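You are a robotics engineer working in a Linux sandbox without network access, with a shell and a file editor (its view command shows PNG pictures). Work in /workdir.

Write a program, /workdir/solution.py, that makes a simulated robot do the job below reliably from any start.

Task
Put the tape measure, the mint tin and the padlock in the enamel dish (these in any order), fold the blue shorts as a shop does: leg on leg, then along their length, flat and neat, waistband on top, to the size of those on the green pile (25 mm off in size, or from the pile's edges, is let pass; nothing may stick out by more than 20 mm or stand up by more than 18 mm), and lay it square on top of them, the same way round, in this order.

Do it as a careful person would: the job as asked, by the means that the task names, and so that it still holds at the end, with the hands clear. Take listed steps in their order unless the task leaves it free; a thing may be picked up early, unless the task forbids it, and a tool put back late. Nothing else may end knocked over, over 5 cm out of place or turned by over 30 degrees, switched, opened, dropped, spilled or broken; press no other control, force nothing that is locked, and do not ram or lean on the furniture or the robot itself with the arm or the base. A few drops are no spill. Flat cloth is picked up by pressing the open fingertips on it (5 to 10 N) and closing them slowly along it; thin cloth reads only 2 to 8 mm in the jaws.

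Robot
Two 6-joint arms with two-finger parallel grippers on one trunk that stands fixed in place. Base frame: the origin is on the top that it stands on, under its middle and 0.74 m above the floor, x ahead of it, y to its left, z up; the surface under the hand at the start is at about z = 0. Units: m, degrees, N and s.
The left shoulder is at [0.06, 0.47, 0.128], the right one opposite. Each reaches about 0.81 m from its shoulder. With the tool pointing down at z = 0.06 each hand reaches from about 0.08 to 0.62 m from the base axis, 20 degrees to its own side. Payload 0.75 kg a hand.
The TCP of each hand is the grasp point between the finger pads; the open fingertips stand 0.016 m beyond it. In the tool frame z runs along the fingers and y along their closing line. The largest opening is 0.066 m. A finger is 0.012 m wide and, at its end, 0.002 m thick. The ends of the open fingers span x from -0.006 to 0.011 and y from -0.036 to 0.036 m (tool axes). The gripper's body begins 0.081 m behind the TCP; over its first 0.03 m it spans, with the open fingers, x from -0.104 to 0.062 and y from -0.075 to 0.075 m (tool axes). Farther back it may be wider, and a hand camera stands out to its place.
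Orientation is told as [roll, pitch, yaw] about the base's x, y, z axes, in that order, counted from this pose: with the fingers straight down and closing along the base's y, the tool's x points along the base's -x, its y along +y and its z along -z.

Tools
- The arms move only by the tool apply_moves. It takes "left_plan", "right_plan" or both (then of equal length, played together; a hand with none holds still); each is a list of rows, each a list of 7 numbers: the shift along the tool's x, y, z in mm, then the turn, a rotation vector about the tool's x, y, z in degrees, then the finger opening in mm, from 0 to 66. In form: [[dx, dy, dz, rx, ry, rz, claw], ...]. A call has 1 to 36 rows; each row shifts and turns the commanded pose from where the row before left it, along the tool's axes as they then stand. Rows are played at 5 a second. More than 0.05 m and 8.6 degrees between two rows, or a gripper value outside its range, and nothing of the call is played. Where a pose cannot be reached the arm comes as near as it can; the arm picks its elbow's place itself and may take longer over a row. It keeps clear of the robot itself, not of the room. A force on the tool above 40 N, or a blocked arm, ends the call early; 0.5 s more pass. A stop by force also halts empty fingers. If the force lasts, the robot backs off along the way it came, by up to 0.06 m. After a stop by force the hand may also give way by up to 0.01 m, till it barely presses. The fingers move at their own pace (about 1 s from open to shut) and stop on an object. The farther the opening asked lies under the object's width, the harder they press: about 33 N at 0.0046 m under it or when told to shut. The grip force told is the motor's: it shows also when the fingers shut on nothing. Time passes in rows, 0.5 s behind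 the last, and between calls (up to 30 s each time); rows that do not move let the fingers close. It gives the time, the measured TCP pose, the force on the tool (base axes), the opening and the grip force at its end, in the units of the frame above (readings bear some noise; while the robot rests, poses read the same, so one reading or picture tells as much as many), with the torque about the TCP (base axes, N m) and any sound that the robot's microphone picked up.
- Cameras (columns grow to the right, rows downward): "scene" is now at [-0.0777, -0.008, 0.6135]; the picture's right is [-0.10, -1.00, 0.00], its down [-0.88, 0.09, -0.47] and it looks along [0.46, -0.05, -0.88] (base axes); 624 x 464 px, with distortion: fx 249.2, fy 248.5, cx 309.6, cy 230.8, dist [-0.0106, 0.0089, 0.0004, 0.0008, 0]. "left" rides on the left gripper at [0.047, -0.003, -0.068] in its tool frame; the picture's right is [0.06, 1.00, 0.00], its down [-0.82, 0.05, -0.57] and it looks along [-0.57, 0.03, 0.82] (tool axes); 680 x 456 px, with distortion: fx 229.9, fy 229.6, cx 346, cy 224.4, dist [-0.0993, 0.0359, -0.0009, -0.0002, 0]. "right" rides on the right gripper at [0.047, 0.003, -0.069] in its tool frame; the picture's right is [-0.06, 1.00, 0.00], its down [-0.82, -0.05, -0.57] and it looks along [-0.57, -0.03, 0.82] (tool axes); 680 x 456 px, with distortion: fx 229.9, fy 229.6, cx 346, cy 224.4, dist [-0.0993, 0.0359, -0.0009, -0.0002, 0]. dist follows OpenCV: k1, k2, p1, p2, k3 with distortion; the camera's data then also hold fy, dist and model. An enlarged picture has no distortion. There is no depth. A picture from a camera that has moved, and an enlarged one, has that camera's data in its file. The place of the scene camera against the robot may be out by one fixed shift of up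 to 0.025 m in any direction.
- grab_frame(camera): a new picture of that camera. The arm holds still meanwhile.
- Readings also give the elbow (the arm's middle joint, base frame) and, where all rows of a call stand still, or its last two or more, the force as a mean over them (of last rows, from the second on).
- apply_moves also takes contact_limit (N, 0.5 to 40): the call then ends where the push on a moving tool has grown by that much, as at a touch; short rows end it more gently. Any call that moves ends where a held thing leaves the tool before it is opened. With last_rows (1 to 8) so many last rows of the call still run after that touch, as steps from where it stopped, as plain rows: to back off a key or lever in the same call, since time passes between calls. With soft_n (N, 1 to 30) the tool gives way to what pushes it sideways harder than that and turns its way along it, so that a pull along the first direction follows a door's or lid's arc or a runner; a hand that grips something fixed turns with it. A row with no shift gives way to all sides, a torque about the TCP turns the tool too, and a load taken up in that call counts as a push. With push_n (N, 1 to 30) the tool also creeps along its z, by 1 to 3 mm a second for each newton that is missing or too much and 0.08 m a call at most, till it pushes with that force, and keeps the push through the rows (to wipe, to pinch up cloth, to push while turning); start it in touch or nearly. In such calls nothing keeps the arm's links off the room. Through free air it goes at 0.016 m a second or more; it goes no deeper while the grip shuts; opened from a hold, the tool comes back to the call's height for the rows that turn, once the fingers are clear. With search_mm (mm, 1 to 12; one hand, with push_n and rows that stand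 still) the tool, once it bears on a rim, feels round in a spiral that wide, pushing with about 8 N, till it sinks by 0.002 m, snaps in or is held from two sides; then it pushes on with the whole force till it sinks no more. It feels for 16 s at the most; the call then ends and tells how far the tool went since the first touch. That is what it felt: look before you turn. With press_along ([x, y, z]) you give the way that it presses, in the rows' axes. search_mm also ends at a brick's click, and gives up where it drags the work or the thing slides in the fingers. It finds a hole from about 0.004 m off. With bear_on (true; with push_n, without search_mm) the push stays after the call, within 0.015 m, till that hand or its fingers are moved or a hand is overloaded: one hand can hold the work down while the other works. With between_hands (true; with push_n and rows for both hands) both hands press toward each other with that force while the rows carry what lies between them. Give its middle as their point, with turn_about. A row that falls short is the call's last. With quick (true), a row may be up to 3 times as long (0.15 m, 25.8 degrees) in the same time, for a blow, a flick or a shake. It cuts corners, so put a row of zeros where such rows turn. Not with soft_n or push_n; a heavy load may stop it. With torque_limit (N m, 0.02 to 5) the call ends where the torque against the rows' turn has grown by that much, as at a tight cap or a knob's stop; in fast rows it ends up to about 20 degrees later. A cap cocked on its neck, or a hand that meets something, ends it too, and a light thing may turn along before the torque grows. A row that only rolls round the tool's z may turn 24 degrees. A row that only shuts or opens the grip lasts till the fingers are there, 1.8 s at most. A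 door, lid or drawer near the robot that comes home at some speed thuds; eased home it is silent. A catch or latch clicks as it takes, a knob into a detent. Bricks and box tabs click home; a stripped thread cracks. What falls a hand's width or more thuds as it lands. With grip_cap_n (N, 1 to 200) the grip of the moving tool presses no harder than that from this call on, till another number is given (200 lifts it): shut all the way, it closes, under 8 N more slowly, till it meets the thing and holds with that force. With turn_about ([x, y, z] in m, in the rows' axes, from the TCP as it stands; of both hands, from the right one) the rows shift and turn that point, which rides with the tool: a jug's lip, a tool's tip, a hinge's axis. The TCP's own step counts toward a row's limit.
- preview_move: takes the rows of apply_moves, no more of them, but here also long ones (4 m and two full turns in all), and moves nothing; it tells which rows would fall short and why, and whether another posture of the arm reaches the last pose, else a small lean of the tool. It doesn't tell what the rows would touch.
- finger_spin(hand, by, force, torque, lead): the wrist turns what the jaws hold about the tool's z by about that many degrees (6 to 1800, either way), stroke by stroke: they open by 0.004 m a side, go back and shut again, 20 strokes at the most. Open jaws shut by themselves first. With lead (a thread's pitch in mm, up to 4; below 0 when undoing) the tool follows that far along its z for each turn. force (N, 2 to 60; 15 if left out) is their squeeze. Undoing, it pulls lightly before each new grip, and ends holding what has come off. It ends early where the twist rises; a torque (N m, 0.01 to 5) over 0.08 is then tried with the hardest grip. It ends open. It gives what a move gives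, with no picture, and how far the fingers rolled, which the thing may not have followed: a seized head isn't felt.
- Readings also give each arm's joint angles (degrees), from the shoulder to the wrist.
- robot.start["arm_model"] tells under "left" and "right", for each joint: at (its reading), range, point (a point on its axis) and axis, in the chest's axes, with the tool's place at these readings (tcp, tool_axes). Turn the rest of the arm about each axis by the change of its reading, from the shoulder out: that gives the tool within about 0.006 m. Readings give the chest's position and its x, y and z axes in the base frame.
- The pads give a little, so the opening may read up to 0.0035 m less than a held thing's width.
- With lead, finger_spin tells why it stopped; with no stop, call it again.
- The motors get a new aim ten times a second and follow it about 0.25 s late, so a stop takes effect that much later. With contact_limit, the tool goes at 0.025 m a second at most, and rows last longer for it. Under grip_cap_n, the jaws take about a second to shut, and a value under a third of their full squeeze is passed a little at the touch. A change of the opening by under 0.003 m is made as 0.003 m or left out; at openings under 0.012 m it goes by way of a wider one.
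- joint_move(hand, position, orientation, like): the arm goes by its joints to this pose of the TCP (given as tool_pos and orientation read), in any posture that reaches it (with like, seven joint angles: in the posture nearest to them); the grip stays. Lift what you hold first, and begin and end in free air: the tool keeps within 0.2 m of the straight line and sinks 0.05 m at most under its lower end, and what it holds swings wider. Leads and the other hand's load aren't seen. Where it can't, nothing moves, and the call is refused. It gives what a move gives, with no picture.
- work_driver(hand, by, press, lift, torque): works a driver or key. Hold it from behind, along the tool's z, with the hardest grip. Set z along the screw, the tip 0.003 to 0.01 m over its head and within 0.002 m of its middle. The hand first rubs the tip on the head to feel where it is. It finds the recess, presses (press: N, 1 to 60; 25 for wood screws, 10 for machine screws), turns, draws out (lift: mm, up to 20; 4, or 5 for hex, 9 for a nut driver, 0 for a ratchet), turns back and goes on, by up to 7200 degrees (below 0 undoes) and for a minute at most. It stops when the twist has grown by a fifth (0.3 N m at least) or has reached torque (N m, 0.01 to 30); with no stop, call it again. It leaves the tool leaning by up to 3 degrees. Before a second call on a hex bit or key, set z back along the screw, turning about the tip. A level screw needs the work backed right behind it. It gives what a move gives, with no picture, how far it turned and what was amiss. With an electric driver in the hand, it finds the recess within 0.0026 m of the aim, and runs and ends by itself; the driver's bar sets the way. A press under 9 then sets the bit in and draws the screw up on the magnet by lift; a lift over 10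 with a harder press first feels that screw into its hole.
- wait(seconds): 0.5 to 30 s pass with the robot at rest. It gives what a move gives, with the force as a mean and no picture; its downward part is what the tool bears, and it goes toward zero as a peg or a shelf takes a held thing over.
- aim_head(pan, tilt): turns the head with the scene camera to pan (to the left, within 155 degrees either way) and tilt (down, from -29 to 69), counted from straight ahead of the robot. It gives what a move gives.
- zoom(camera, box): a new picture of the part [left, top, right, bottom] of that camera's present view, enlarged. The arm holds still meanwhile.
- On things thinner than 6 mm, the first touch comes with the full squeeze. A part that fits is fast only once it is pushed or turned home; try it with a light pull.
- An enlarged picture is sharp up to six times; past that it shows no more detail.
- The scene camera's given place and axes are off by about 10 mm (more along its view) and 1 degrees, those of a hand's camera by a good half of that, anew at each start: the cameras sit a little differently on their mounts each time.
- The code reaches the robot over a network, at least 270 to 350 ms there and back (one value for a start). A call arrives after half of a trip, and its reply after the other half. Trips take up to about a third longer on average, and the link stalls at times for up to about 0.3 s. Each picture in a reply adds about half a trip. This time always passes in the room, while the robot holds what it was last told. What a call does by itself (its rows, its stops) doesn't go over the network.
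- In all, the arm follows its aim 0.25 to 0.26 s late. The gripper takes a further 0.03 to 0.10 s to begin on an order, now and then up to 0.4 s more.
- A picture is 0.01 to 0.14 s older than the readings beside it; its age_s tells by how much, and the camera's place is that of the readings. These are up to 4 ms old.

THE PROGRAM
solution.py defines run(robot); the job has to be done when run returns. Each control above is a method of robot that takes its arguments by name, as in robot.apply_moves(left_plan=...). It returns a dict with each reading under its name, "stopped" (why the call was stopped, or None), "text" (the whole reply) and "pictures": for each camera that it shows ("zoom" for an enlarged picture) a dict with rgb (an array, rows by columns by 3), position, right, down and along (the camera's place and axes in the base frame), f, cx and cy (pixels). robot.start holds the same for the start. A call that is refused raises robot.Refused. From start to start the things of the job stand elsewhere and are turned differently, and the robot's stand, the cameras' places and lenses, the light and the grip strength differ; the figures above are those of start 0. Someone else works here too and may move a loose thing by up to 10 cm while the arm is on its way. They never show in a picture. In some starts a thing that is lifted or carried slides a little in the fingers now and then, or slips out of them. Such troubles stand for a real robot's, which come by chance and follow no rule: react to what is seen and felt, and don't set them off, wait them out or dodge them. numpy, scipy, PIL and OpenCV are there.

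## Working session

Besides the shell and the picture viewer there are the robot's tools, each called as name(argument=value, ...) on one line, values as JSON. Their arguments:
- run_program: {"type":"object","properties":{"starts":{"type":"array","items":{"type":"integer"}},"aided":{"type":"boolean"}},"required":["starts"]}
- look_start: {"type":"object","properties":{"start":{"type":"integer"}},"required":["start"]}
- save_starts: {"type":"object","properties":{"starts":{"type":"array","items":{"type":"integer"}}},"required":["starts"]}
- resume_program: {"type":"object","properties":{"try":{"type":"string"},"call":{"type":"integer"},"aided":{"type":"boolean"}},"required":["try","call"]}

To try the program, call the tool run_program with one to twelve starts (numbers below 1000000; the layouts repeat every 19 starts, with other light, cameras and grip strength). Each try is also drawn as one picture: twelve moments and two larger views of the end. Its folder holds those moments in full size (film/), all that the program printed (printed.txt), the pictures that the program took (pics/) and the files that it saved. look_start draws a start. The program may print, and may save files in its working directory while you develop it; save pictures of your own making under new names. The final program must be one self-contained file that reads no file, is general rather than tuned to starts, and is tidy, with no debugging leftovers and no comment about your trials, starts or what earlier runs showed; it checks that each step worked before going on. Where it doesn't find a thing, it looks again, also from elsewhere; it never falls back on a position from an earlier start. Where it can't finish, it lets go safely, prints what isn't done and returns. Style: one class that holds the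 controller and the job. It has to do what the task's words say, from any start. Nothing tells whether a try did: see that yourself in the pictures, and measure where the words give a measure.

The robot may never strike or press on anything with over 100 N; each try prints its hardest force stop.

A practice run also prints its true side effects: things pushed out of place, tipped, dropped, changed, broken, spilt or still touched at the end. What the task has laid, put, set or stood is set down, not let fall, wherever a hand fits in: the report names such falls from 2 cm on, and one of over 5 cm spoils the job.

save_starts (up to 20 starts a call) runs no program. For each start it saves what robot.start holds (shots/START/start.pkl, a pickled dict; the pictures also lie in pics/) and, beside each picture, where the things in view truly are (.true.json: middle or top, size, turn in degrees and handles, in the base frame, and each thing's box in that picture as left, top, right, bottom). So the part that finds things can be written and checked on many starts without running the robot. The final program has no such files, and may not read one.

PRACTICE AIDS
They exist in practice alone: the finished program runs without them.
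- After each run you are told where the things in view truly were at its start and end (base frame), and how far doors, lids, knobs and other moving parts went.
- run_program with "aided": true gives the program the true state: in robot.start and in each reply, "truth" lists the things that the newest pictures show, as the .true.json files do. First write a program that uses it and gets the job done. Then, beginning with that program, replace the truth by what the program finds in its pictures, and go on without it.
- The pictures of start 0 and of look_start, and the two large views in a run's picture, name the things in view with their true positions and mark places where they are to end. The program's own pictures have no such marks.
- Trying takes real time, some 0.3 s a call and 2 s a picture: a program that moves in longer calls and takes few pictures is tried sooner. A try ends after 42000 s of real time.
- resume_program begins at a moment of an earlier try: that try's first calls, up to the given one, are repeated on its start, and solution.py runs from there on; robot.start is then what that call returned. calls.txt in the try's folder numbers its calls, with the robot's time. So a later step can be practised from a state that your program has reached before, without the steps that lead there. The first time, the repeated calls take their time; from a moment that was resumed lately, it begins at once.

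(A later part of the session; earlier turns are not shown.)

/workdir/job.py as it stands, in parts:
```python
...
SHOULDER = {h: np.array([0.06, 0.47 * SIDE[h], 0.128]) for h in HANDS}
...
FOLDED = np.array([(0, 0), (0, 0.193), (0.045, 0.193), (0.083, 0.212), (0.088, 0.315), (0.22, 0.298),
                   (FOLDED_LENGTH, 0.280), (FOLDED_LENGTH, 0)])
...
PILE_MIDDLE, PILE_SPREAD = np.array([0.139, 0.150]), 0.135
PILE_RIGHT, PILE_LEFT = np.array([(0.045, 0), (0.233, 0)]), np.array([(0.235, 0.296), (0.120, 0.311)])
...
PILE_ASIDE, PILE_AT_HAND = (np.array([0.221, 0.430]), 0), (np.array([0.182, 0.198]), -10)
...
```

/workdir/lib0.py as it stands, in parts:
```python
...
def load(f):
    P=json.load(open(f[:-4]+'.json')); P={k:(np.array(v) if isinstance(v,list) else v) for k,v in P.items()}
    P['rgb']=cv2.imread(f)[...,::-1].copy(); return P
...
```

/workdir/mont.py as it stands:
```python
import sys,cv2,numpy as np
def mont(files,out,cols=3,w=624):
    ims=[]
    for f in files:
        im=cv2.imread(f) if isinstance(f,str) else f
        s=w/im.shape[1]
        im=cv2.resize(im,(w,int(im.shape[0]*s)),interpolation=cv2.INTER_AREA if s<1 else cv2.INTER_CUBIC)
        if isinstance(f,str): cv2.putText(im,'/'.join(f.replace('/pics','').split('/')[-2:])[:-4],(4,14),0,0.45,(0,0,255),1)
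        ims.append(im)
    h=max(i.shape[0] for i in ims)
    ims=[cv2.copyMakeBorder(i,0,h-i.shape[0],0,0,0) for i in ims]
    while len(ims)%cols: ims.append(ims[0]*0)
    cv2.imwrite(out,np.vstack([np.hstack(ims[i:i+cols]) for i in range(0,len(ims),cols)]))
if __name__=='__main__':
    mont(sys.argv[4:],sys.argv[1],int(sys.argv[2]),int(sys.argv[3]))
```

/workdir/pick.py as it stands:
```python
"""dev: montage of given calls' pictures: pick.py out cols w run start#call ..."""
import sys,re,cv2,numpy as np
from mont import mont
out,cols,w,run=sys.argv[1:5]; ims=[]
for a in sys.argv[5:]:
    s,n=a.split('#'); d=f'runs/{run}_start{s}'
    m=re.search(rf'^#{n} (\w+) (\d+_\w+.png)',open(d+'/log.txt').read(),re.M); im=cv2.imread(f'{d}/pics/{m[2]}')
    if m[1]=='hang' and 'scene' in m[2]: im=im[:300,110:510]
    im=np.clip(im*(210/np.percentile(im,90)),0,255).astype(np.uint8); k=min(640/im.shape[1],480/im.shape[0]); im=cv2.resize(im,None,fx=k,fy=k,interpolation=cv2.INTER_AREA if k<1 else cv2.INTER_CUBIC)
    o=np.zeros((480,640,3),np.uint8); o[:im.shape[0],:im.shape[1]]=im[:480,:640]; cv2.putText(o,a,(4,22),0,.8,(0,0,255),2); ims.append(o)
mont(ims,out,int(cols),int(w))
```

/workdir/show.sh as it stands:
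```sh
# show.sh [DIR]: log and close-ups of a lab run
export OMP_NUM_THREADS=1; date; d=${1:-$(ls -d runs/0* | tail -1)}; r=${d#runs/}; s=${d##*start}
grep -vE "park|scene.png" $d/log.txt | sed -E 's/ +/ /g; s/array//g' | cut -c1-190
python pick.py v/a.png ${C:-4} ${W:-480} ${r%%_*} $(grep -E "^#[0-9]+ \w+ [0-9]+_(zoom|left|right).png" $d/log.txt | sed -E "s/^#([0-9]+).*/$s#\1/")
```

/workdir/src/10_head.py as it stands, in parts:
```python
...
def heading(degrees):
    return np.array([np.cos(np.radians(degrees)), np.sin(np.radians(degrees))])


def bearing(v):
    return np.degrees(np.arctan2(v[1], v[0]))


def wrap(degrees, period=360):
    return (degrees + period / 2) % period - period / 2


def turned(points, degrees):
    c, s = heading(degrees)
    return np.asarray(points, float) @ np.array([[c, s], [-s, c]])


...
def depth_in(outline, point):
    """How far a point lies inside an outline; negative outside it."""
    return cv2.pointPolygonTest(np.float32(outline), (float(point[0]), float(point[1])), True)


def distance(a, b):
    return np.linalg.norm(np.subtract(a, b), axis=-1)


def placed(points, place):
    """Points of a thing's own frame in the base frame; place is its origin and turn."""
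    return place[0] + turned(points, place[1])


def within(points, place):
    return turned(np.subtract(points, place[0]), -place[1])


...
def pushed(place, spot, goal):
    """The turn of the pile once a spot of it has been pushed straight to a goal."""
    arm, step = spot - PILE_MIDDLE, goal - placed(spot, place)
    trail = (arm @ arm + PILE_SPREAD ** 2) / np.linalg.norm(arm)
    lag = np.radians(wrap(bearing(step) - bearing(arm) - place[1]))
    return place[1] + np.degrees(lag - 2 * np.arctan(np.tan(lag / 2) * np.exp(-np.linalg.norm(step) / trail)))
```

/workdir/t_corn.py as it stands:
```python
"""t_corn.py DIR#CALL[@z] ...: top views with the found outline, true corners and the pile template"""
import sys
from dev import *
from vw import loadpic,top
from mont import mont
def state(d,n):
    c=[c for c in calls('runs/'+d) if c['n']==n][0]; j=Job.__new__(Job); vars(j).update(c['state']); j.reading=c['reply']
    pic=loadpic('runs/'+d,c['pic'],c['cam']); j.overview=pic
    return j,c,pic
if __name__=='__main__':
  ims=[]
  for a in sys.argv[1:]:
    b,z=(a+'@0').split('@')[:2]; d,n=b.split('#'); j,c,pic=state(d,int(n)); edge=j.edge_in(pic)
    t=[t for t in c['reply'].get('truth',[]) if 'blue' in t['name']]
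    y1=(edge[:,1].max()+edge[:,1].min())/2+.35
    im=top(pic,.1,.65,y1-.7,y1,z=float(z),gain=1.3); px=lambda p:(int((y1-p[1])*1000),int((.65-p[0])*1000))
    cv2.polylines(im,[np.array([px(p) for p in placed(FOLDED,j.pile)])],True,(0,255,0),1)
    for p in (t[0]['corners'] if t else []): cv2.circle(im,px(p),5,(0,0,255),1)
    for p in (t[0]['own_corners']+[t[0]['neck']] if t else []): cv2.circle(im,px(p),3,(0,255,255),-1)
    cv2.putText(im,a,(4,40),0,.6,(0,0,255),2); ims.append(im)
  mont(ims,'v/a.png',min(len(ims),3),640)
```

```bash
cd /workdir && sh show.sh
```

```text
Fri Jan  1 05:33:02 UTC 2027
#128 survey 162_zoom.png ([[0.585, -0.358, 0.27], [0.562, 0.15, 0.004], [0.122, 0.0, 0.012], [0.141, -0.24, 0.153]], [0.127, -0.177, 0.002], 0.72, 0.271)
{'left': ([0.1398, 0.0051]), 'right': ([0.5197, 0.1513])}
#129 254.1|119 carry l p=[ 0.138 -0.027 0.031] e=[-1. 2. -9.] F=[0.5, -4.6, -1.4] w=4.7 
#129 254.1|119 carry r p=[0.511 0.09 0.032] e=[ -2. -5. -15.] F=[-5.2, -7.4, 0.6] w=1.5 
#130 carry 164_zoom.png ([[0.547, 0.096, 0.044], [0.562, 0.15, 0.004], [0.12, 0.004, 0.011], [0.128, -0.03, 0.028]], [0.123, -0.172, 0.001], 0.52, 0.044)
#131 256.5|164 settle l p=[ 0.137 -0.021 0.029] e=[-2. 3. -8.] F=[0.7, -5.2, -0.4] w=4.7 
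#131 256.5|164 settle r p=[0.514 0.105 0.025] e=[ -0. -6. -15.] F=[-5.0, -7.1, 0.8] w=1.5 
#132 258.2|193 release l p=[ 0.137 -0.022 0.029] e=[-2. 2. -8.] F=[0.5, -0.7, -0.2] w=15.5 
#132 258.2|193 release r p=[0.512 0.108 0.026] e=[ -2. -3. -14.] F=[-0.5, -1.3, -0.2] w=15.5 
#133 259.8|219 settle l p=[0.135 0.019 0.026] e=[-2. 3. -9.] F=[-0.8, -4.4, -1.5] w=15.5 
#133 259.8|219 settle r p=[0.516 0.142 0.021] e=[ -1. -6. -15.] F=[-4.8, -6.7, 2.0] w=15.5 
#138 survey 173_zoom.png ([[0.558, 0.125, 0.017], [0.563, 0.152, 0.004], [0.119, 0.008, 0.01], [0.126, -0.017, 0.016]], [0.121, -0.169, 0.002], 0.51, 0.033)
== fit (([ 0.1184, -0.1822]), 2.404476154263032) 0.025581246253947244 1.0405464557391173
#139 find_pile 174_zoom.png ([[0.558, 0.125, 0.017], [0.563, 0.152, 0.004], [0.119, 0.008, 0.01], [0.126, -0.017, 0.016]], [0.121, -0.169, 0.002], 0.51, 0.033)
#140 275.1|266 push_pile l p=[0.323 0.78 0.021] e=[-3. 2. -2.] F=[0.1, 1.6, 0.5] w=66.0 
#141 279.9|280 push_pile l p=[0.389 0.51 0.037] e=[-7. -3. -8.] F=[-1.7, -0.9, 0.2] w=66.0 
#144 find_pile 180_zoom.png ([[0.558, 0.125, 0.017], [0.563, 0.152, 0.004], [0.119, 0.008, 0.01], [0.126, -0.017, 0.016]], [0.121, -0.169, 0.002], 0.51, 0.033)
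pile (([0.1692, 0.1942]), -11.085802442108925)
#145 289.1|305 pinch l p=[0.389 0.103 0.019] e=[ 1. 3. -2.] F=[-0.8, 1.4, 13.5] w=49.3 
#145 289.1|305 pinch r p=[ 0.391 -0.174 0.019] e=[ 0. -3. -2.] F=[-0.6, 0.9, 1.4] w=40.6 
#146 291.6|353 pinch l p=[0.389 0.094 0.019] e=[ 1. 7. -2.] F=[-2.7, 4.4, 4.7] w=2.2 
#146 291.6|353 pinch r p=[ 0.393 -0.162 0.017] e=[ 3. -5. -4.] F=[-1.3, -3.9, 8.8] w=9.3 
#147 294.9|423 carry l p=[0.31 0.097 0.35 ] e=[ 1. 0. -5.] F=[-2.4, 4.9, -5.4] w=2.2 
#147 294.9|423 carry r p=[ 0.314 -0.166 0.346] e=[ 2. 1. -9.] F=[-1.0, -0.9, -3.9] w=3.4 
#148 carry 184_zoom.png ([[0.375, 0.092, 0.156], [0.346, 0.141, 0.183], [0.312, 0.01, 0.075], [0.255, -0.069, 0.079]], [0.329, -0.17, 0.097], 0.13, 0.353)
#149 299.0|529 carry l p=[0.232 0.462 0.351] e=[ 1. -0. 5.] F=[0.3, -1.2, 0.3] w=2.2 
#149 299.0|529 carry r p=[0.18 0.195 0.325] e=[ 0. 1. -18.] F=[-2.1, -6.0, -3.7] w=3.4 
#150 carry 186_zoom.png ([[0.293, 0.457, 0.155], [0.266, 0.51, 0.187], [0.197, 0.394, 0.067], [0.137, 0.323, 0.072]], [0.188, 0.211, 0.077], 0.13, 0.355)
#151 301.9|591 carry l p=[0.298 0.451 0.201] e=[-3. 2. 4.] F=[0.5, -0.2, 0.7] w=2.2 
#151 301.9|591 carry r p=[0.248 0.184 0.2 ] e=[-0. -0. -8.] F=[-0.5, 1.8, 0.5] w=3.4 
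#152 carry 189_zoom.png ([[0.313, 0.436, 0.033], [0.324, 0.489, 0.033], [0.186, 0.377, 0.001], [0.125, 0.315, 0.003]], [0.198, 0.204, 0.034], 0.21, 0.203)
#153 305.1|668 carry l p=[0.451 0.421 0.092] e=[-7. 3. -0.] F=[-4.5, -0.4, -1.0] w=2.2 
#153 305.1|668 carry r p=[0.397 0.155 0.085] e=[-7. 1. -8.] F=[-0.4, 1.3, 1.0] w=3.4 
#154 carry 191_zoom.png ([[0.311, 0.439, 0.033], [0.333, 0.491, 0.035], [0.182, 0.379, 0.007], [0.157, 0.31, 0.033]], [0.203, 0.2, 0.035], 0.33, 0.094)
#155 307.3|740 settle l p=[0.471 0.415 0.067] e=[-8. 4. -0.] F=[-6.0, 0.6, 0.1] w=2.2 
#155 307.3|740 settle r p=[0.413 0.151 0.059] e=[-13. 1. -12.] F=[-6.1, -6.9, 0.3] w=3.4 
#156 309.0|794 release l p=[0.471 0.416 0.067] e=[-8. 4. -0.] F=[-1.3, 0.0, -0.7] w=16.4 
#156 309.0|794 release r p=[0.423 0.146 0.059] e=[ -3. -4. -12.] F=[-3.8, -6.1, 0.9] w=16.4 
#157 310.5|837 settle l p=[0.482 0.448 0.067] e=[-6. -2. -0.] F=[-4.6, -0.9, -0.7] w=16.4 
#157 310.5|837 settle r p=[0.411 0.112 0.05 ] e=[ -3. -3. -26.] F=[5.4, 6.8, -1.3] w=16.4 
#162 survey 200_zoom.png ([[0.312, 0.438, 0.033], [0.341, 0.489, 0.039], [0.179, 0.376, 0.018], [0.167, 0.309, 0.045]], [0.212, 0.199, 0.034], 0.33, 0.066)
== fit ((([0.1692, 0.1848]), -7.764049964464662), 0.05724474585521752) [0.0277 0.0214 0.0159 0.0416]
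#163 321.3|890 profile l p=[0.449 0.59 0.048] e=[-1. 2. -2.] F=[-0.2, 0.6, 1.1] w=65.4 
#164 profile 202_zoom.png ([[0.312, 0.438, 0.033], [0.341, 0.489, 0.039], [0.179, 0.376, 0.018], [0.167, 0.309, 0.045]], [0.212, 0.199, 0.034], 0.33, 0.066)
#167 329.6|915 profile r p=[ 0.315 -0. 0.05 ] e=[ 0. -3. -5.] F=[0.1, 0.8, 1.5] w=65.7 
#168 profile 206_zoom.png ([[0.312, 0.438, 0.033], [0.341, 0.489, 0.039], [0.179, 0.376, 0.018], [0.167, 0.309, 0.045]], [0.212, 0.199, 0.034], 0.33, 0.066)
```

View /workdir/v/a.png

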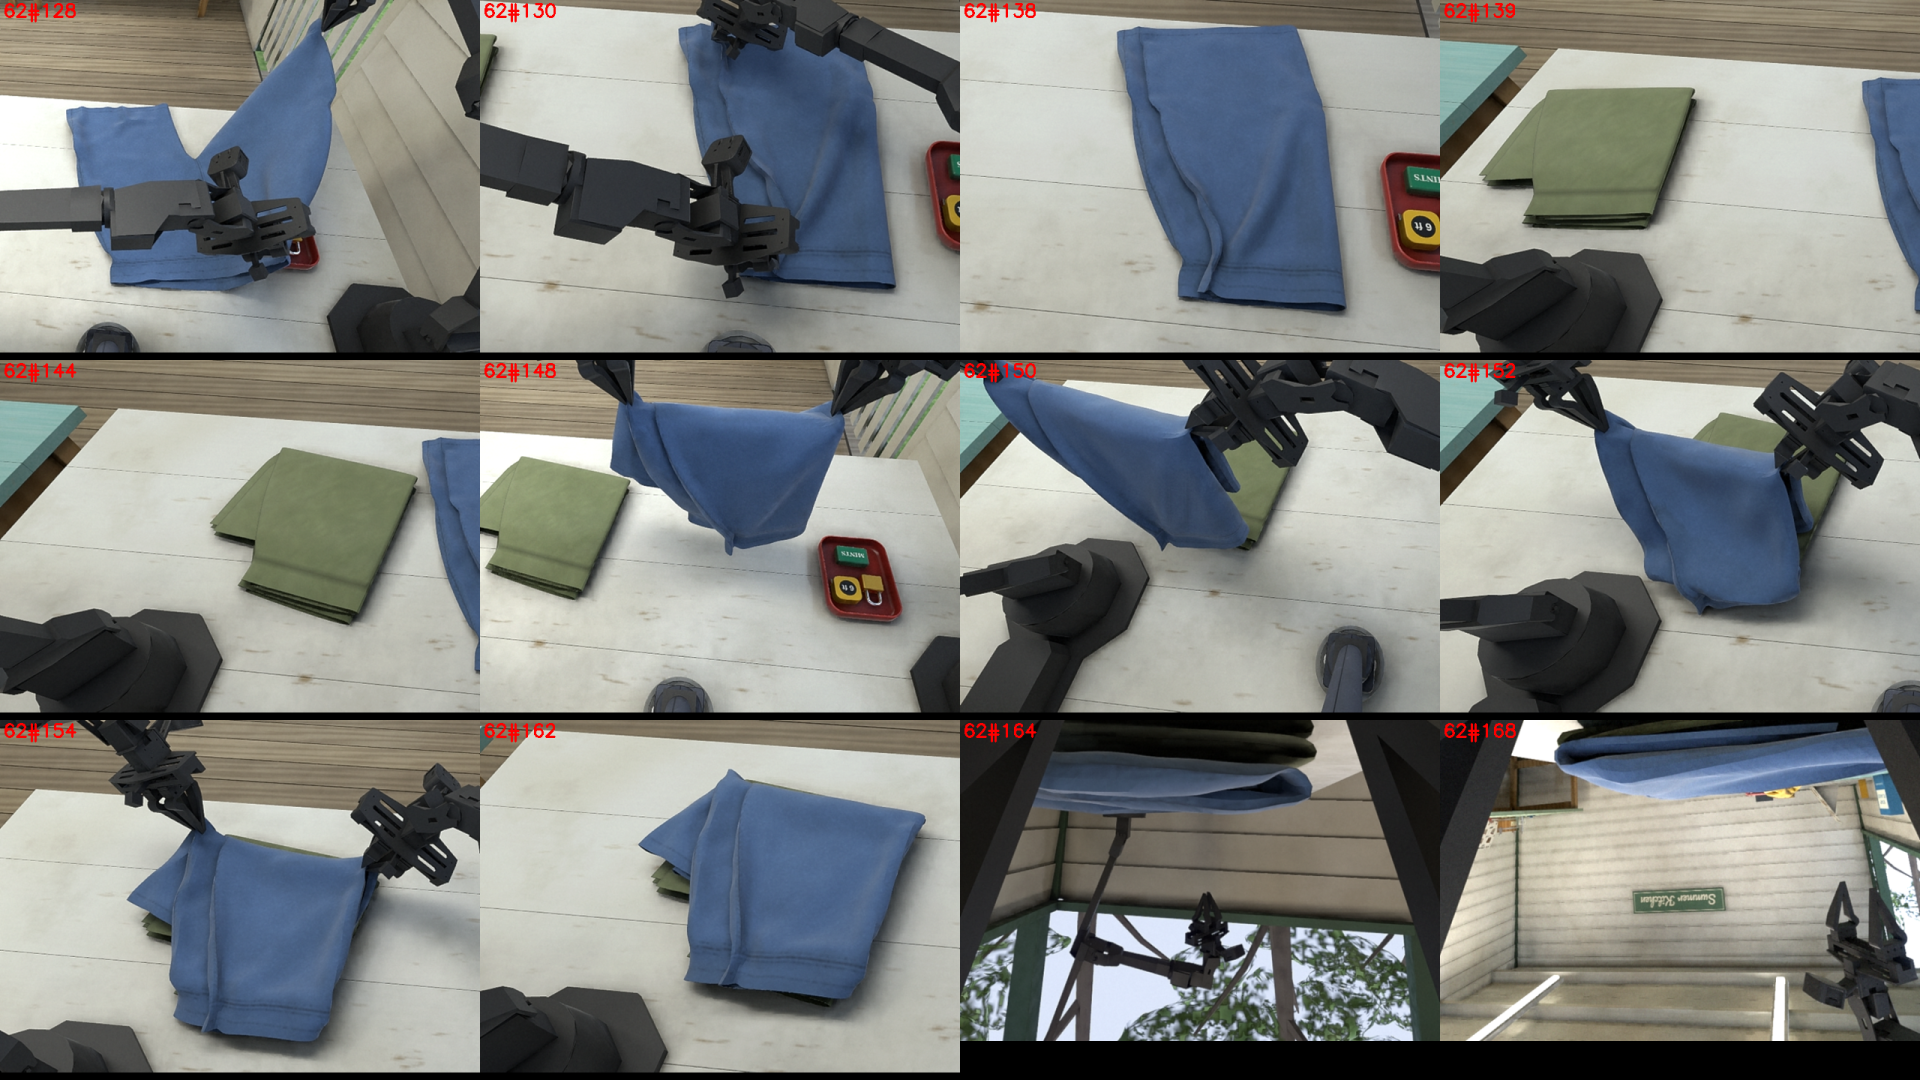

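```bash
cd /workdir && export OMP_NUM_THREADS=1 && python t_corn.py 032_start62#138 032_start62#162@0.045 032_start62#144@0.03
```

```text
(no output)
```

View /workdir/v/a.png

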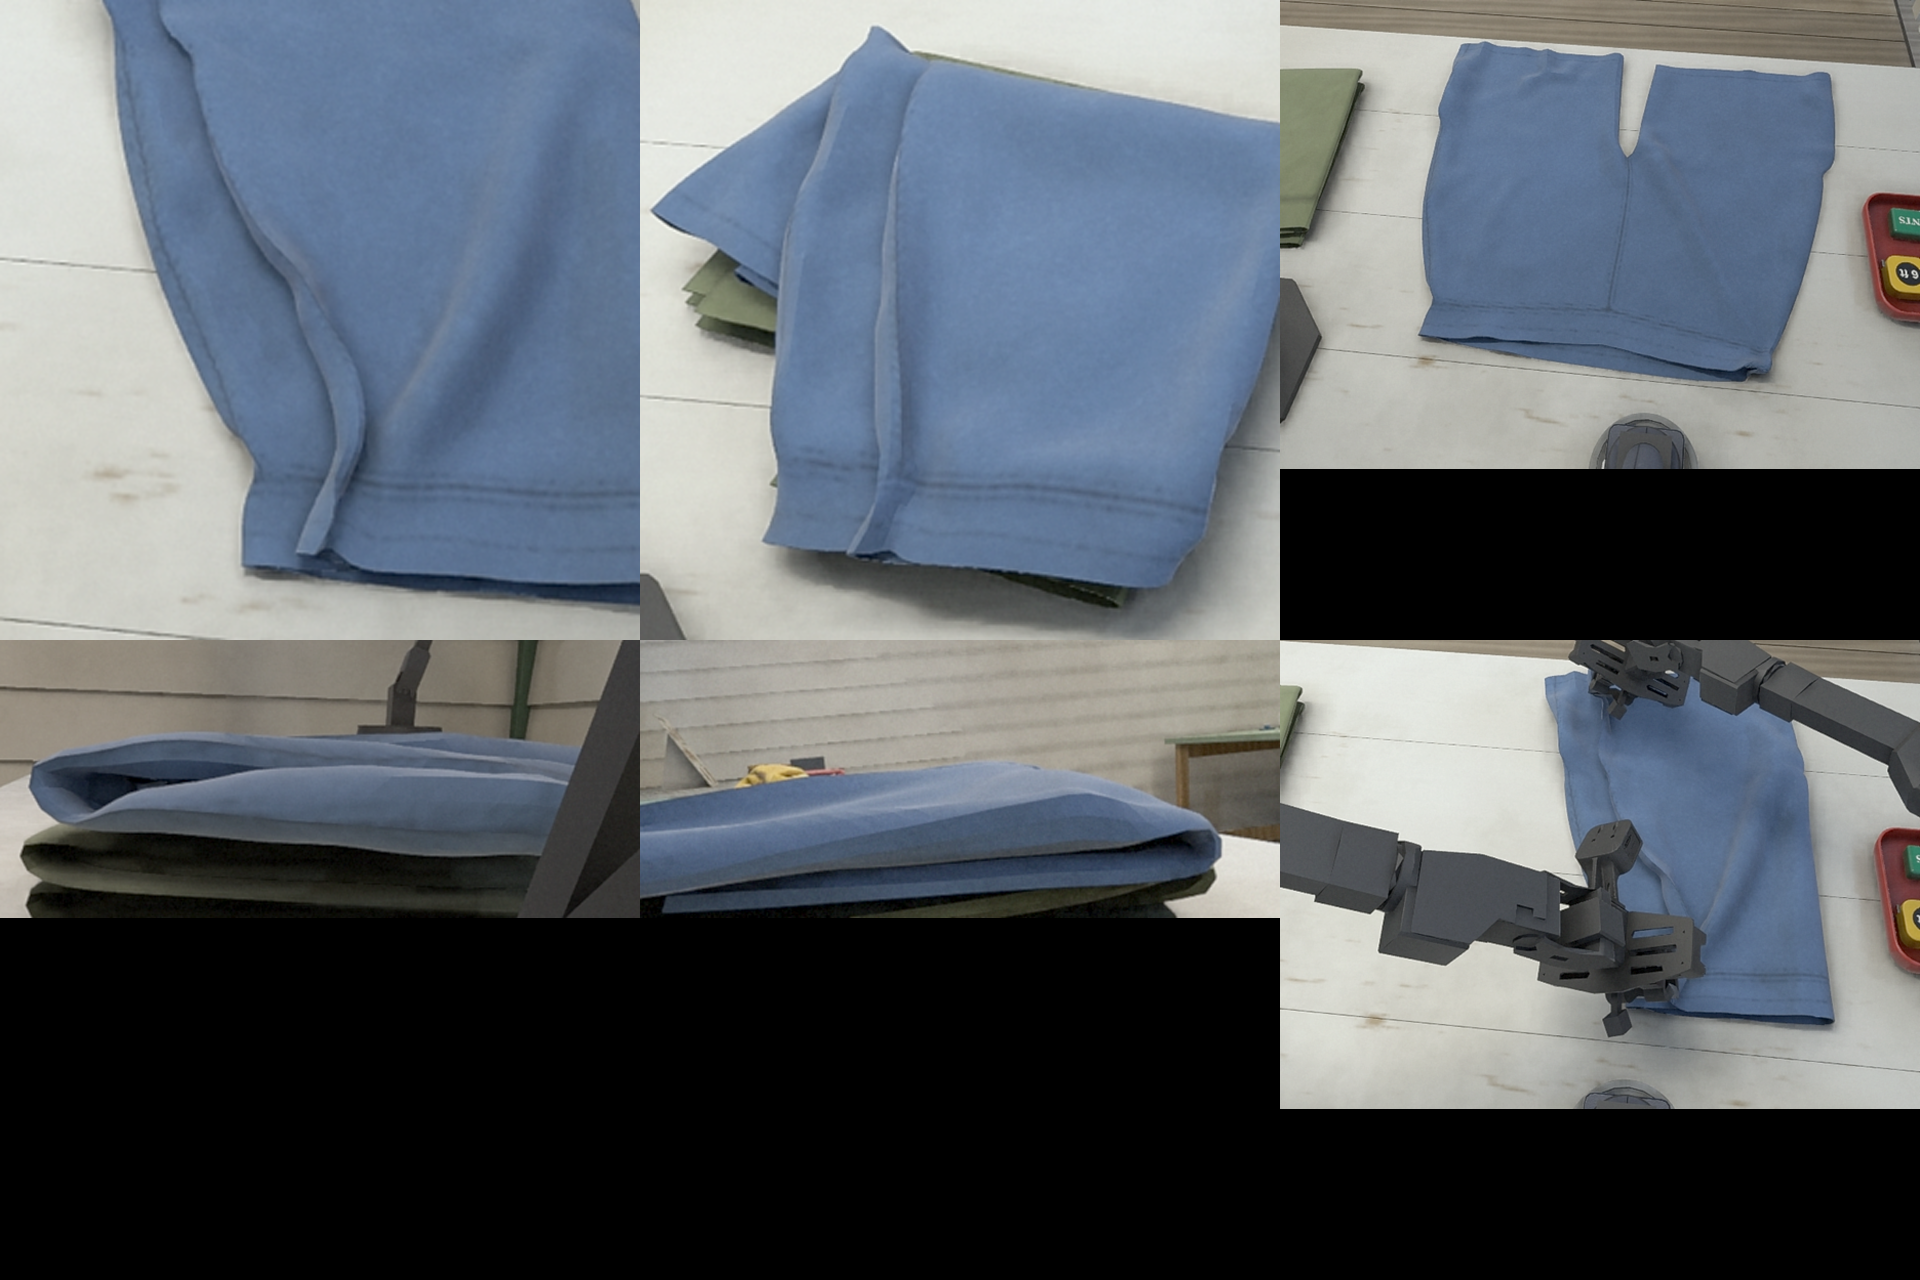

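```bash
cd /workdir && export OMP_NUM_THREADS=1 && python - <<'E'
import cv2,numpy as np
from mont import mont
d='runs/032_start62/pics/'
def g(n,box=None,flip=False):
    im=cv2.imread(n)
    if box: im=im[box[1]:box[3],box[0]:box[2]]
    if flip: im=im[::-1,::-1]
    return np.clip(255*(im/255.)**.75,0,255).astype(np.uint8)
mont([g(d+'173_zoom.png',(170,120,470,420)),g(d+'200_zoom.png',(200,50,540,390)),g('runs/031_start62/pics/152_zoom.png'),g(d+'202_zoom.png',(60,0,520,200),True),g(d+'206_zoom.png',(120,0,580,200),True),g(d+'164_zoom.png')],'v/a.png',3,640)
E
```

```text
(no output)
```

View /workdir/v/a.png

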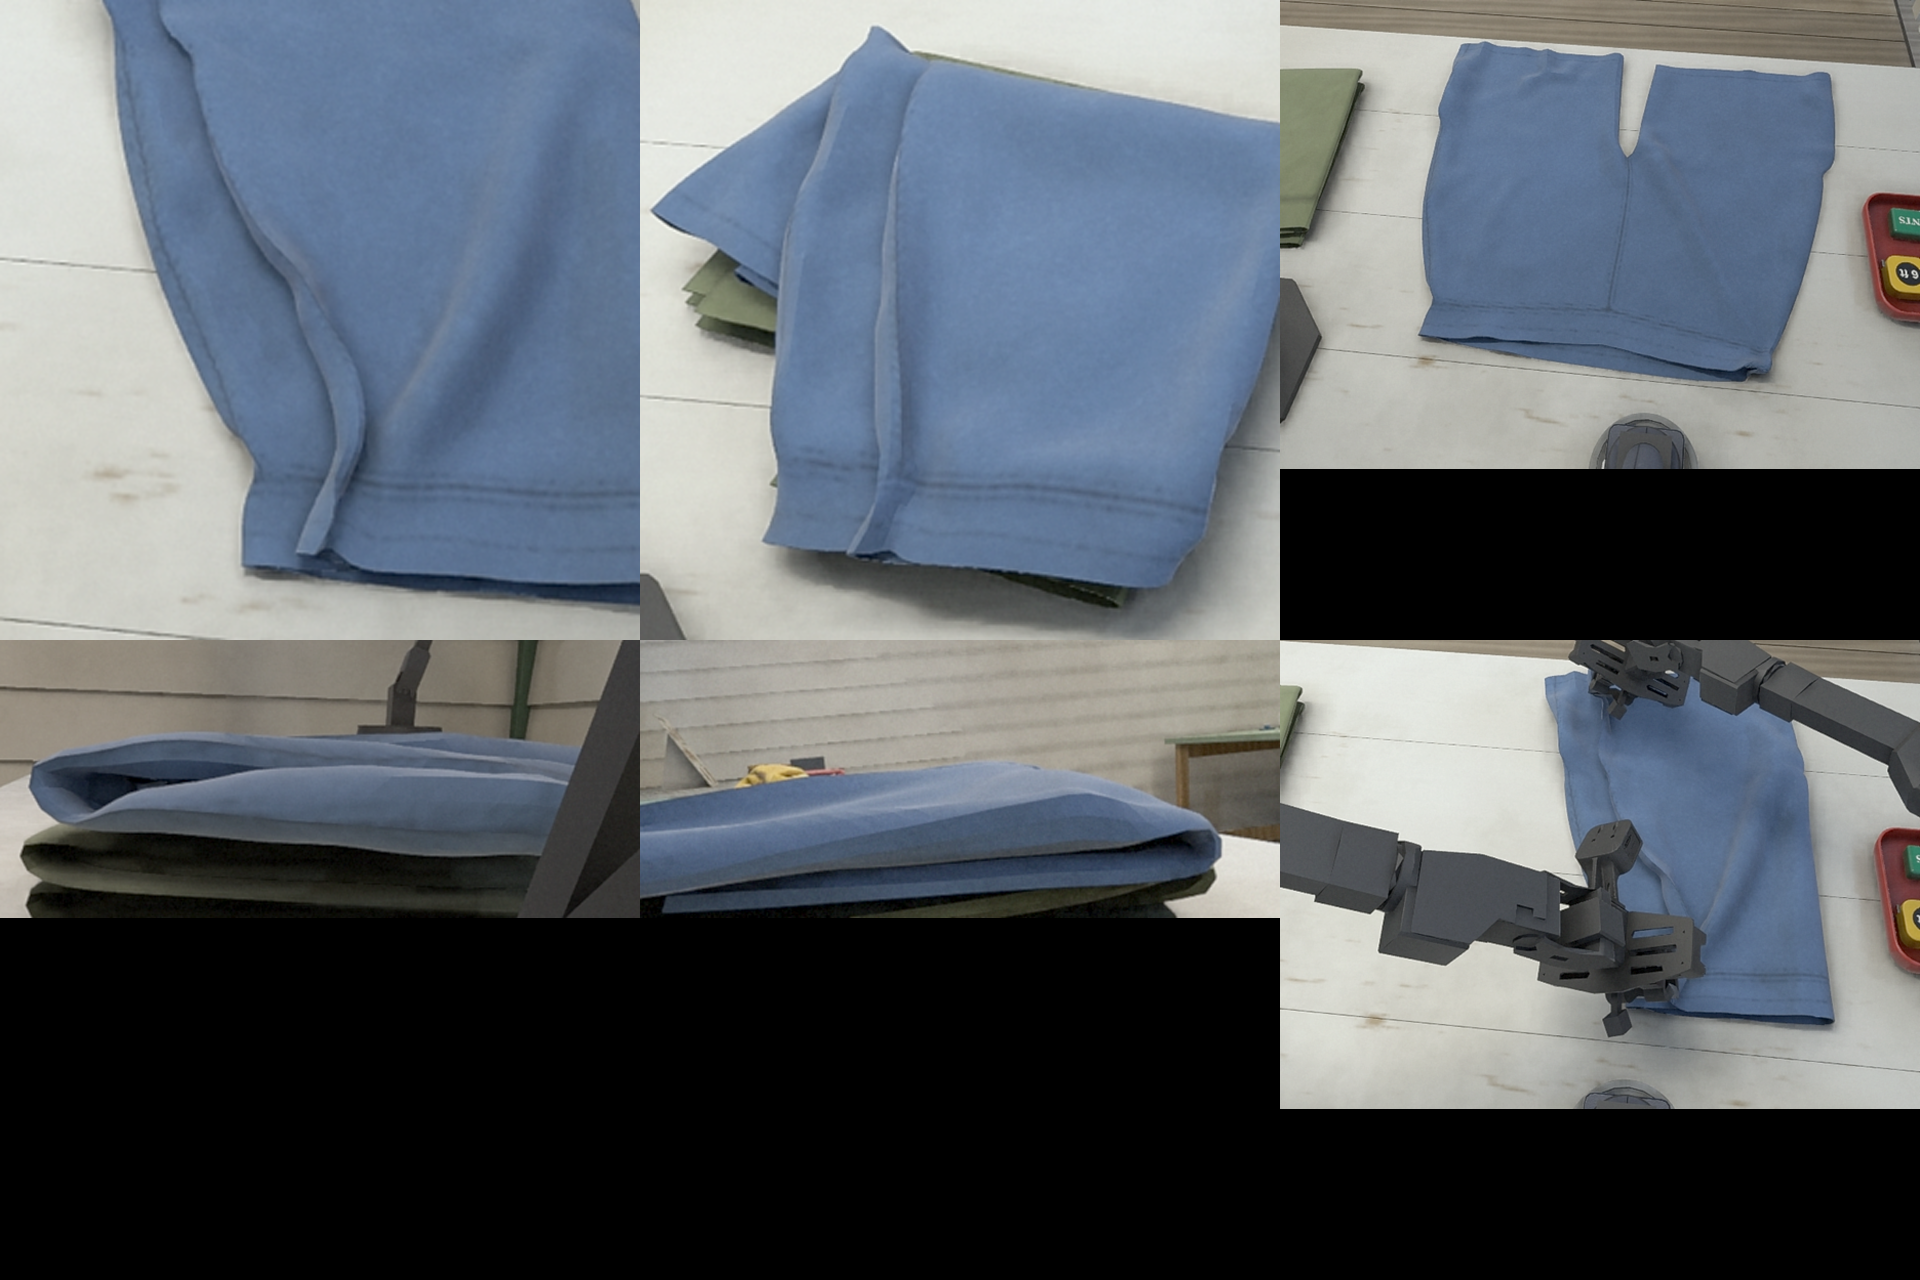

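```bash
cd /workdir && cat lab9.py sim/p1.py sol015.py brief.sh; python - <<'E'
import json
L=json.load(open('layouts.json'))
for k,v in (L.items() if isinstance(L,dict) else enumerate(L)): print(k,str(v)[:150])
E
grep -h "==" runs/026_*/log.txt | cut -c1-170; sed -n '/def fill_dish/,$p' src/30_things.py
```

```text
import sys; sys.path.insert(0,'/workdir')
from dev import *
class Dev(Job):
    def tr(s):
        r=s.robot.grab_frame(camera='scene'); log('TRUE',[(t['centre'],t['yaw']-90) for t in r['truth'] if 'green' in t['name']],'tip',s.felt_tip('left'),s.yaw('left'))
    def move(s,*l,**k):
        r=super().move(*l,**k)
        if len(l)==4: s.tr()
        return r
    def lab(s):
        s.calibrate(); s.find_pile(); home=s.pile; c=placed(PILE_MIDDLE,home); s.tr(); log('seen',c,home[1])
        y,yaw=(.58,0) if c[1]<.53 else (c[1]-.13,-10)
        for goal in(((max(c[0],.36),y)-turned(PILE_MIDDLE,yaw),yaw),home,home):
            log('GOAL',placed(PILE_MIDDLE,goal),goal[1])
            s.push_pile(goal); s.find_pile(); log('seen',placed(PILE_MIDDLE,s.pile),s.pile[1])
def run(robot):
    try: make(Dev,robot).lab()
    except Exception: log(traceback.format_exc()); print(traceback.format_exc()[-300:])
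"""whole folding from flat: p1.py LAYOUTS"""
from fake import *
from multiprocessing import Pool
import traceback,time
def run(k):
    r=Fake(k,k,soft=.3,sub=5,c=.013); j=r.job(); c=r.c; t0=time.time()
    c.flat((-.55,-.5),0)
    try:
        j.find_pile(); home=j.pile; j.slide_pile(PILE_ASIDE,.03)
        c.flat((.112,.1),r.rng.uniform(-4,4))
        for n in range(4):
            try:
                if j.advance(): r.note('done'); break
            except Setback as e: r.note(str(e)); j.let_go()
            r.snap(f'{k} top {c.x[:,2].max():.3f}\nL{r.uv.get("left")}\nR{r.uv.get("right")}',.2)
            if n==2: print(j.overhang(j.survey())); break
        j.slide_pile(home,.02,True); r.snap('',.4); print(np.round(np.subtract(c.pile,r.L['pile']),3))
    except Exception: traceback.print_exc()
    print(k,round(r.t),round(time.time()-t0),r.notes,flush=True)
    return (r.film+[r.film[0]*0]*4)[:4]
mont(sum(Pool(2).map(run,map(int,sys.argv[1:]),1),[]),'/workdir/v/a.png',4,400)
import sys; sys.path.insert(0,'/workdir')
from dev import *
import job
class Stop(Exception): pass
class Dev(Job):
    def stitching_along(self,edge):
        n=self.robot.n; real=super().stitching_along(edge)
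        pickle.dump(dict(edge=edge,real=real,truth=self.robot.truth['blue shorts'],ok=True,calls=(n,self.robot.n)),open(f'band{n}.pkl','wb'))
        return real
    def lay_flat(s):
        s.flat+=1
        if not(s.flat==2 and s.k%2): return super().lay_flat()
        span,lane=s.span(),s.folding_lane(); log('  plain lay')
        s.carry(*[s.abreast(x,z,span,lane) for x,z in[(.61,.495),(.56,.455),(.48,.425),(.225,.1),(.135,.009)]]); s.park(*HANDS)
    def advance(self):
        edge=self.survey(); log('  area',round(area(edge)/area(FLAT),2))
        if time.time()-self.robot.t0>6000: raise Stop('time')
        fits=[fit_shape(edge,s) for s in (FLAT,LEG_ON_LEG,FOLDED)]; log('  fits',[(np.round(p[0],3),round(p[1]),round(m,3)) for p,m in fits])
        tols=[.045+.015*self.flat,.08 if self.stage==1 else .045,.07 if self.stage>=2 else .02]
        for k,action in enumerate((self.fold_legs,self.fold_across,self.square_up)):
            place,misfit=fits[k]
            if misfit<tols[k]:
                if k==2:
                    err=distance(placed(FOLDED,place),placed(FOLDED,self.pile)).max(); log('  err',err)
                    if err<.018: return True
                    self.pulls+=1
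                    if self.pulls>3: raise Stop('pulls')
                self.stage=k+1; action(edge,place); return False
        if self.stage: raise Stop('regress')
        self.rounds+=1
        if self.rounds>7: raise Stop('rounds')
        self.spread(edge); log('  hold',self.last_hold)
    def hang(s):
        d=super().hang(); log('  span %.3f'%s.span()); return d
trace(Dev,'hang','find_waistband','plan_landing','folding_lane','wide_grips','end_grips')
def run(robot):
    j=make(Dev,robot); k=j.k=[57,58,59,61,62,64,66,67,68,69,71,75].index(j.start_no)
    job.TENSION=(7,5,7)[k%3]; log('variant',job.TENSION,k%2)
    j.flat=j.stage=j.pulls=j.rounds=0
    try: j.run()
    except Stop as e: log('STOP',e); print('STOP',e)
    except Exception: log(traceback.format_exc()); print(traceback.format_exc()[-300:])
    log('pile',j.pile)
for d in runs/$1_*; do echo "== ${d##*start} $(grep variant $d/log.txt)"; grep -E "^  (area|span|hold|err|plain)|STOP" $d/log.txt | sed -E 's/([0-9]\.[0-9]{3})[0-9]+/\1/g; s/  +/ /g' | tr '\n' ' ' | sed 's/ area/| a/g; s/  */ /g; s/span/s/g; s/hold //g'; echo; done
0 {'pile': [0.416, 0.495, 17.0], 'dish': [0.31, -0.36, 90.0], 'heap': [0.348, 0.095], 'far': None}
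1 {'pile': [0.35, 0.453, 18.0], 'dish': [0.327, -0.295, -171.0], 'heap': [0.358, 0.049], 'far': 0.604}
2 {'pile': [0.366, 0.449, 11.0], 'dish': [0.26, -0.31, 90.0], 'heap': [0.354, 0.136], 'far': 0.602}
3 {'pile': [0.343, 0.541, 12.0], 'dish': [0.26, -0.31, 90.0], 'heap': [0.367, 0.13], 'far': None}
4 {'pile': [0.396, 0.553, -13.0], 'dish': [0.31, -0.31, 90.0], 'heap': [0.412, 0.06], 'far': 0.652}
5 {'pile': [0.335, 0.604, 8.0], 'dish': [0.26, -0.31, 90.0], 'heap': [0.337, 0.089], 'far': None}
6 {'pile': [0.372, 0.485, 7.0], 'dish': [0.31, -0.36, 90.0], 'heap': [0.378, 0.015], 'far': None}
7 {'pile': [0.347, 0.385, 7.0], 'dish': [0.38, -0.334, -29.0], 'heap': [0.337, 0.067], 'far': 0.654}
8 {'pile': None, 'dish': [0.26, -0.31, 90.0], 'heap': [0.299, 0.111], 'far': None}
9 {'pile': [0.361, 0.594, -2.0], 'dish': [0.361, -0.381, 11.0], 'heap': [0.312, 0.116], 'far': 0.608}
10 {'pile': [0.362, 0.445, -20.0], 'dish': [0.392, -0.389, 81.0], 'heap': [0.404, 0.053], 'far': 0.656}
11 {'pile': [0.355, 0.506, 3.0], 'dish': [0.31, -0.36, 90.0], 'heap': [0.385, 0.028], 'far': 0.658}
12 {'pile': [0.34, 0.474, 20.0], 'dish': [0.334, -0.347, -180.0], 'heap': [0.279, 0.11], 'far': None}
13 {'pile': [0.335, 0.487, 18.0], 'dish': [0.26, -0.36, 90.0], 'heap': [0.337, 0.065], 'far': 0.6}
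14 {'pile': [0.36, 0.544, 2.0], 'dish': [0.26, -0.31, 90.0], 'heap': [0.225, 0.079], 'far': 0.606}
15 {'pile': [0.334, 0.439, 12.0], 'dish': [0.31, -0.31, 90.0], 'heap': [0.324, 0.136], 'far': 0.652}
16 {'pile': [0.344, 0.532, -3.0], 'dish': [0.26, -0.31, 90.0], 'heap': [0.282, 0.111], 'far': 0.602}
17 {'pile': [0.331, 0.466, 11.0], 'dish': [0.31, -0.36, 90.0], 'heap': [0.386, 0.064], 'far': None}
18 {'pile': [0.328, 0.453, 13.0], 'dish': [0.31, -0.36, 90.0], 'heap': [0.289, 0.009], 'far': 0.656}
    def fill_dish(self):
        """Move each thing, again if need be, until it shows in the dish."""
        dish, covered = self.inspect_dish(0)
        for name in SLOTS:
            colour, size, _ = LOOKS[name]
            enough = covered[colour] + 0.6 * size[0] * size[1]
            for _ in range(6):
                self.carry_to_dish(name, *self.locate(name, dish), dish)
                self.park("right")
                dish, covered = self.inspect_dish(dish[1])
                if covered[colour] > enough:
                    break
            else:
                raise Unfinished(f"the {name} could not be put in the dish")
        self.dish = dish
```

```bash
cd /workdir && export OMP_NUM_THREADS=1 && cat > t_push.py <<'E'
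from dev import *
import json
L=json.load(open('layouts.json'))
plate=SHOULDER['left'][:2]+.105*heading(np.arange(0,360,10)).T
def push(pile,goal):
    side = PILE_RIGHT if within(placed(PILE_MIDDLE, goal), pile)[1] > PILE_MIDDLE[1] else PILE_LEFT
    spot = min(np.linspace(*side), key=lambda p: abs(pushed(pile, p, placed(p, goal)) - goal[1]))
    a,b=placed(spot,pile),placed(spot,goal); ang=[];cl=[];far=[]
    for p in np.linspace(a,b,10):
        y=pushed(pile,spot,p); new=(p-turned(spot,y),y); ang.append(wrap(bearing(b-a)-(y+bearing(side[1]-side[0])+90))); cl.append(-max(depth_in(placed(FOLDED,new),q) for q in plate)); far.append(placed(FOLDED,new).max(0))
    e=distance(placed(PILE_MIDDLE,new),placed(PILE_MIDDLE,goal))
    return new,e,f"[{'R' if side is PILE_RIGHT else 'L'} d{distance(a,b)*100:.0f} a{max(ang,key=abs):.0f} c{min(cl)*1000:.0f} e{e*1000:.0f}/{new[1]-goal[1]:.0f}]"
for k,v in L.items():
    if not v['pile']: continue
    x,y,a=v['pile']; home=pile=(np.array([x,y])-turned((.139,.158),a),a); out=[]
    goals=([PILE_ASIDE] if placed(PILE_RIGHT,pile)[:,1].min()<.40 else [])+[PILE_AT_HAND,home]
    for g in goals:
        for n in range(4):
            pile,e,t=push(pile,g); out.append(t)
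            if g is PILE_ASIDE or e<.022 and abs(pile[1]-g[1])<9: break
        out.append('|')
    print(k,v['pile'],' '.join(out))
E
python t_push.py; grep -hE "TRUE|GOAL" runs/026_start{1,7,10}/log.txt | cut -c1-130
```

```text
0 [0.416, 0.495, 17.0] [R d13 a51 c56 e0/-0] | [L d26 a20 c53 e1/0] | [R d22 a-59 c72 e1/1] |
1 [0.35, 0.453, 18.0] [R d16 a16 c42 e0/0] | [L d26 a20 c53 e1/0] | [R d17 a-44 c45 e1/-0] |
2 [0.366, 0.449, 11.0] [R d15 a14 c56 e0/0] | [L d26 a20 c53 e1/0] | [R d15 a-41 c59 e0/-0] |
3 [0.343, 0.541, 12.0] [R d7 a12 c48 e10/3] | [L d27 a24 c48 e0/-0] | [R d23 a-27 c44 e2/1] |
4 [0.396, 0.553, -13.0] [R d5 a11 c59 e27/-9] | [L d27 a9 c58 e2/1] | [R d23 a4 c65 e2/-1] |
5 [0.335, 0.604, 8.0] [L d29 a30 c41 e2/-1] | [R d29 a-16 c40 e1/-1] |
6 [0.372, 0.485, 7.0] [R d11 a17 c56 e0/-0] | [L d26 a20 c53 e1/0] | [R d17 a-31 c62 e0/-0] |
7 [0.347, 0.385, 7.0] [R d21 a-5 c43 e2/1] | [L d26 a21 c51 e1/-0] | [R d10 a-38 c56 e0/-0] |
9 [0.361, 0.594, -2.0] [L d27 a19 c51 e0/-0] | [R d27 a-5 c50 e2/-1] |
10 [0.362, 0.445, -20.0] [R d17 a-20 c44 e0/0] | [L d26 a20 c53 e1/1] | [R d13 a26 c49 e1/-0] |
11 [0.355, 0.506, 3.0] [R d8 a2 c53 e0/-0] | [L d26 a20 c53 e1/0] | [R d19 a-16 c51 e0/-0] |
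12 [0.34, 0.474, 20.0] [R d14 a13 c33 e9/3] | [L d27 a24 c49 e1/-0] | [R d20 a-42 c34 e1/0] |
13 [0.335, 0.487, 18.0] [R d13 a9 c28 e11/4] | [L d27 a24 c48 e0/0] | [R d20 a-36 c27 e1/0] |
14 [0.36, 0.544, 2.0] [R d4 a7 c56 e0/-0] | [L d26 a20 c53 e1/0] | [R d22 a-15 c53 e2/1] |
15 [0.334, 0.439, 12.0] [R d16 a-9 c28 e1/0] | [L d26 a21 c51 e2/-1] | [R d15 a-32 c28 e0/0] |
16 [0.344, 0.532, -3.0] [R d6 a-24 c37 e0/0] | [L d26 a20 c53 e1/1] | [R d20 a5 c37 e1/-0] |
17 [0.331, 0.466, 11.0] [R d13 a-10 c23 e1/0] | [L d26 a20 c53 e2/1] | [R d16 a-24 c24 e0/-0] |
18 [0.328, 0.453, 13.0] [R d15 a-11 c22 e0/-0] | [L d26 a20 c53 e1/0] | [R d16 a-28 c21 e1/0] |
TRUE [([0.347, 0.385, 0.024], 7.0), ([0.352, 0.394, 0.008], 4.0)] tip [0.2187 0.6575 0.2184] -30.0
GOAL [0.36 0.58] 0
TRUE [([0.349, 0.581, 0.024], 3.0), ([0.354, 0.589, 0.008], 1.0)] tip [0.32   0.4131 0.0033] -89.92700671375417
GOAL [0.342  0.3832] 5.803344008869283
TRUE [([0.357, 0.387, 0.008], 13.0), ([0.351, 0.388, 0.024], 15.0)] tip [0.3213 0.5491 0.003 ] 95.74926219592555
GOAL [0.342  0.3832] 5.803344008869283
TRUE [([0.355, 0.399, 0.008], 8.0), ([0.352, 0.396, 0.024], 10.0)] tip [0.2632 0.2136 0.0013] -81.73313741728327
TRUE [([0.362, 0.445, 0.024], -20.0), ([0.361, 0.442, 0.008], -22.0)] tip [0.2189 0.6565 0.2183] -30.0
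GOAL [0.36 0.58] 0
TRUE [([0.38, 0.572, 0.024], 5.0), ([0.385, 0.581, 0.008], 2.0)] tip [0.448  0.4061 0.0035] -91.91784182923192
GOAL [0.3598 0.4463] -21.48482735471874
TRUE [([0.351, 0.455, 0.008], -28.0), ([0.356, 0.462, 0.024], -25.0)] tip [0.4985 0.5727 0.0006] 68.69451498454299
GOAL [0.3598 0.4463] -21.48482735471874
TRUE [([0.344, 0.445, 0.008], -20.0), ([0.345, 0.448, 0.024], -17.0)] tip [0.3447 0.6287 0.0014] 64.82067011060127grep: runs/026_start1/log.txt: No such file or directory
```

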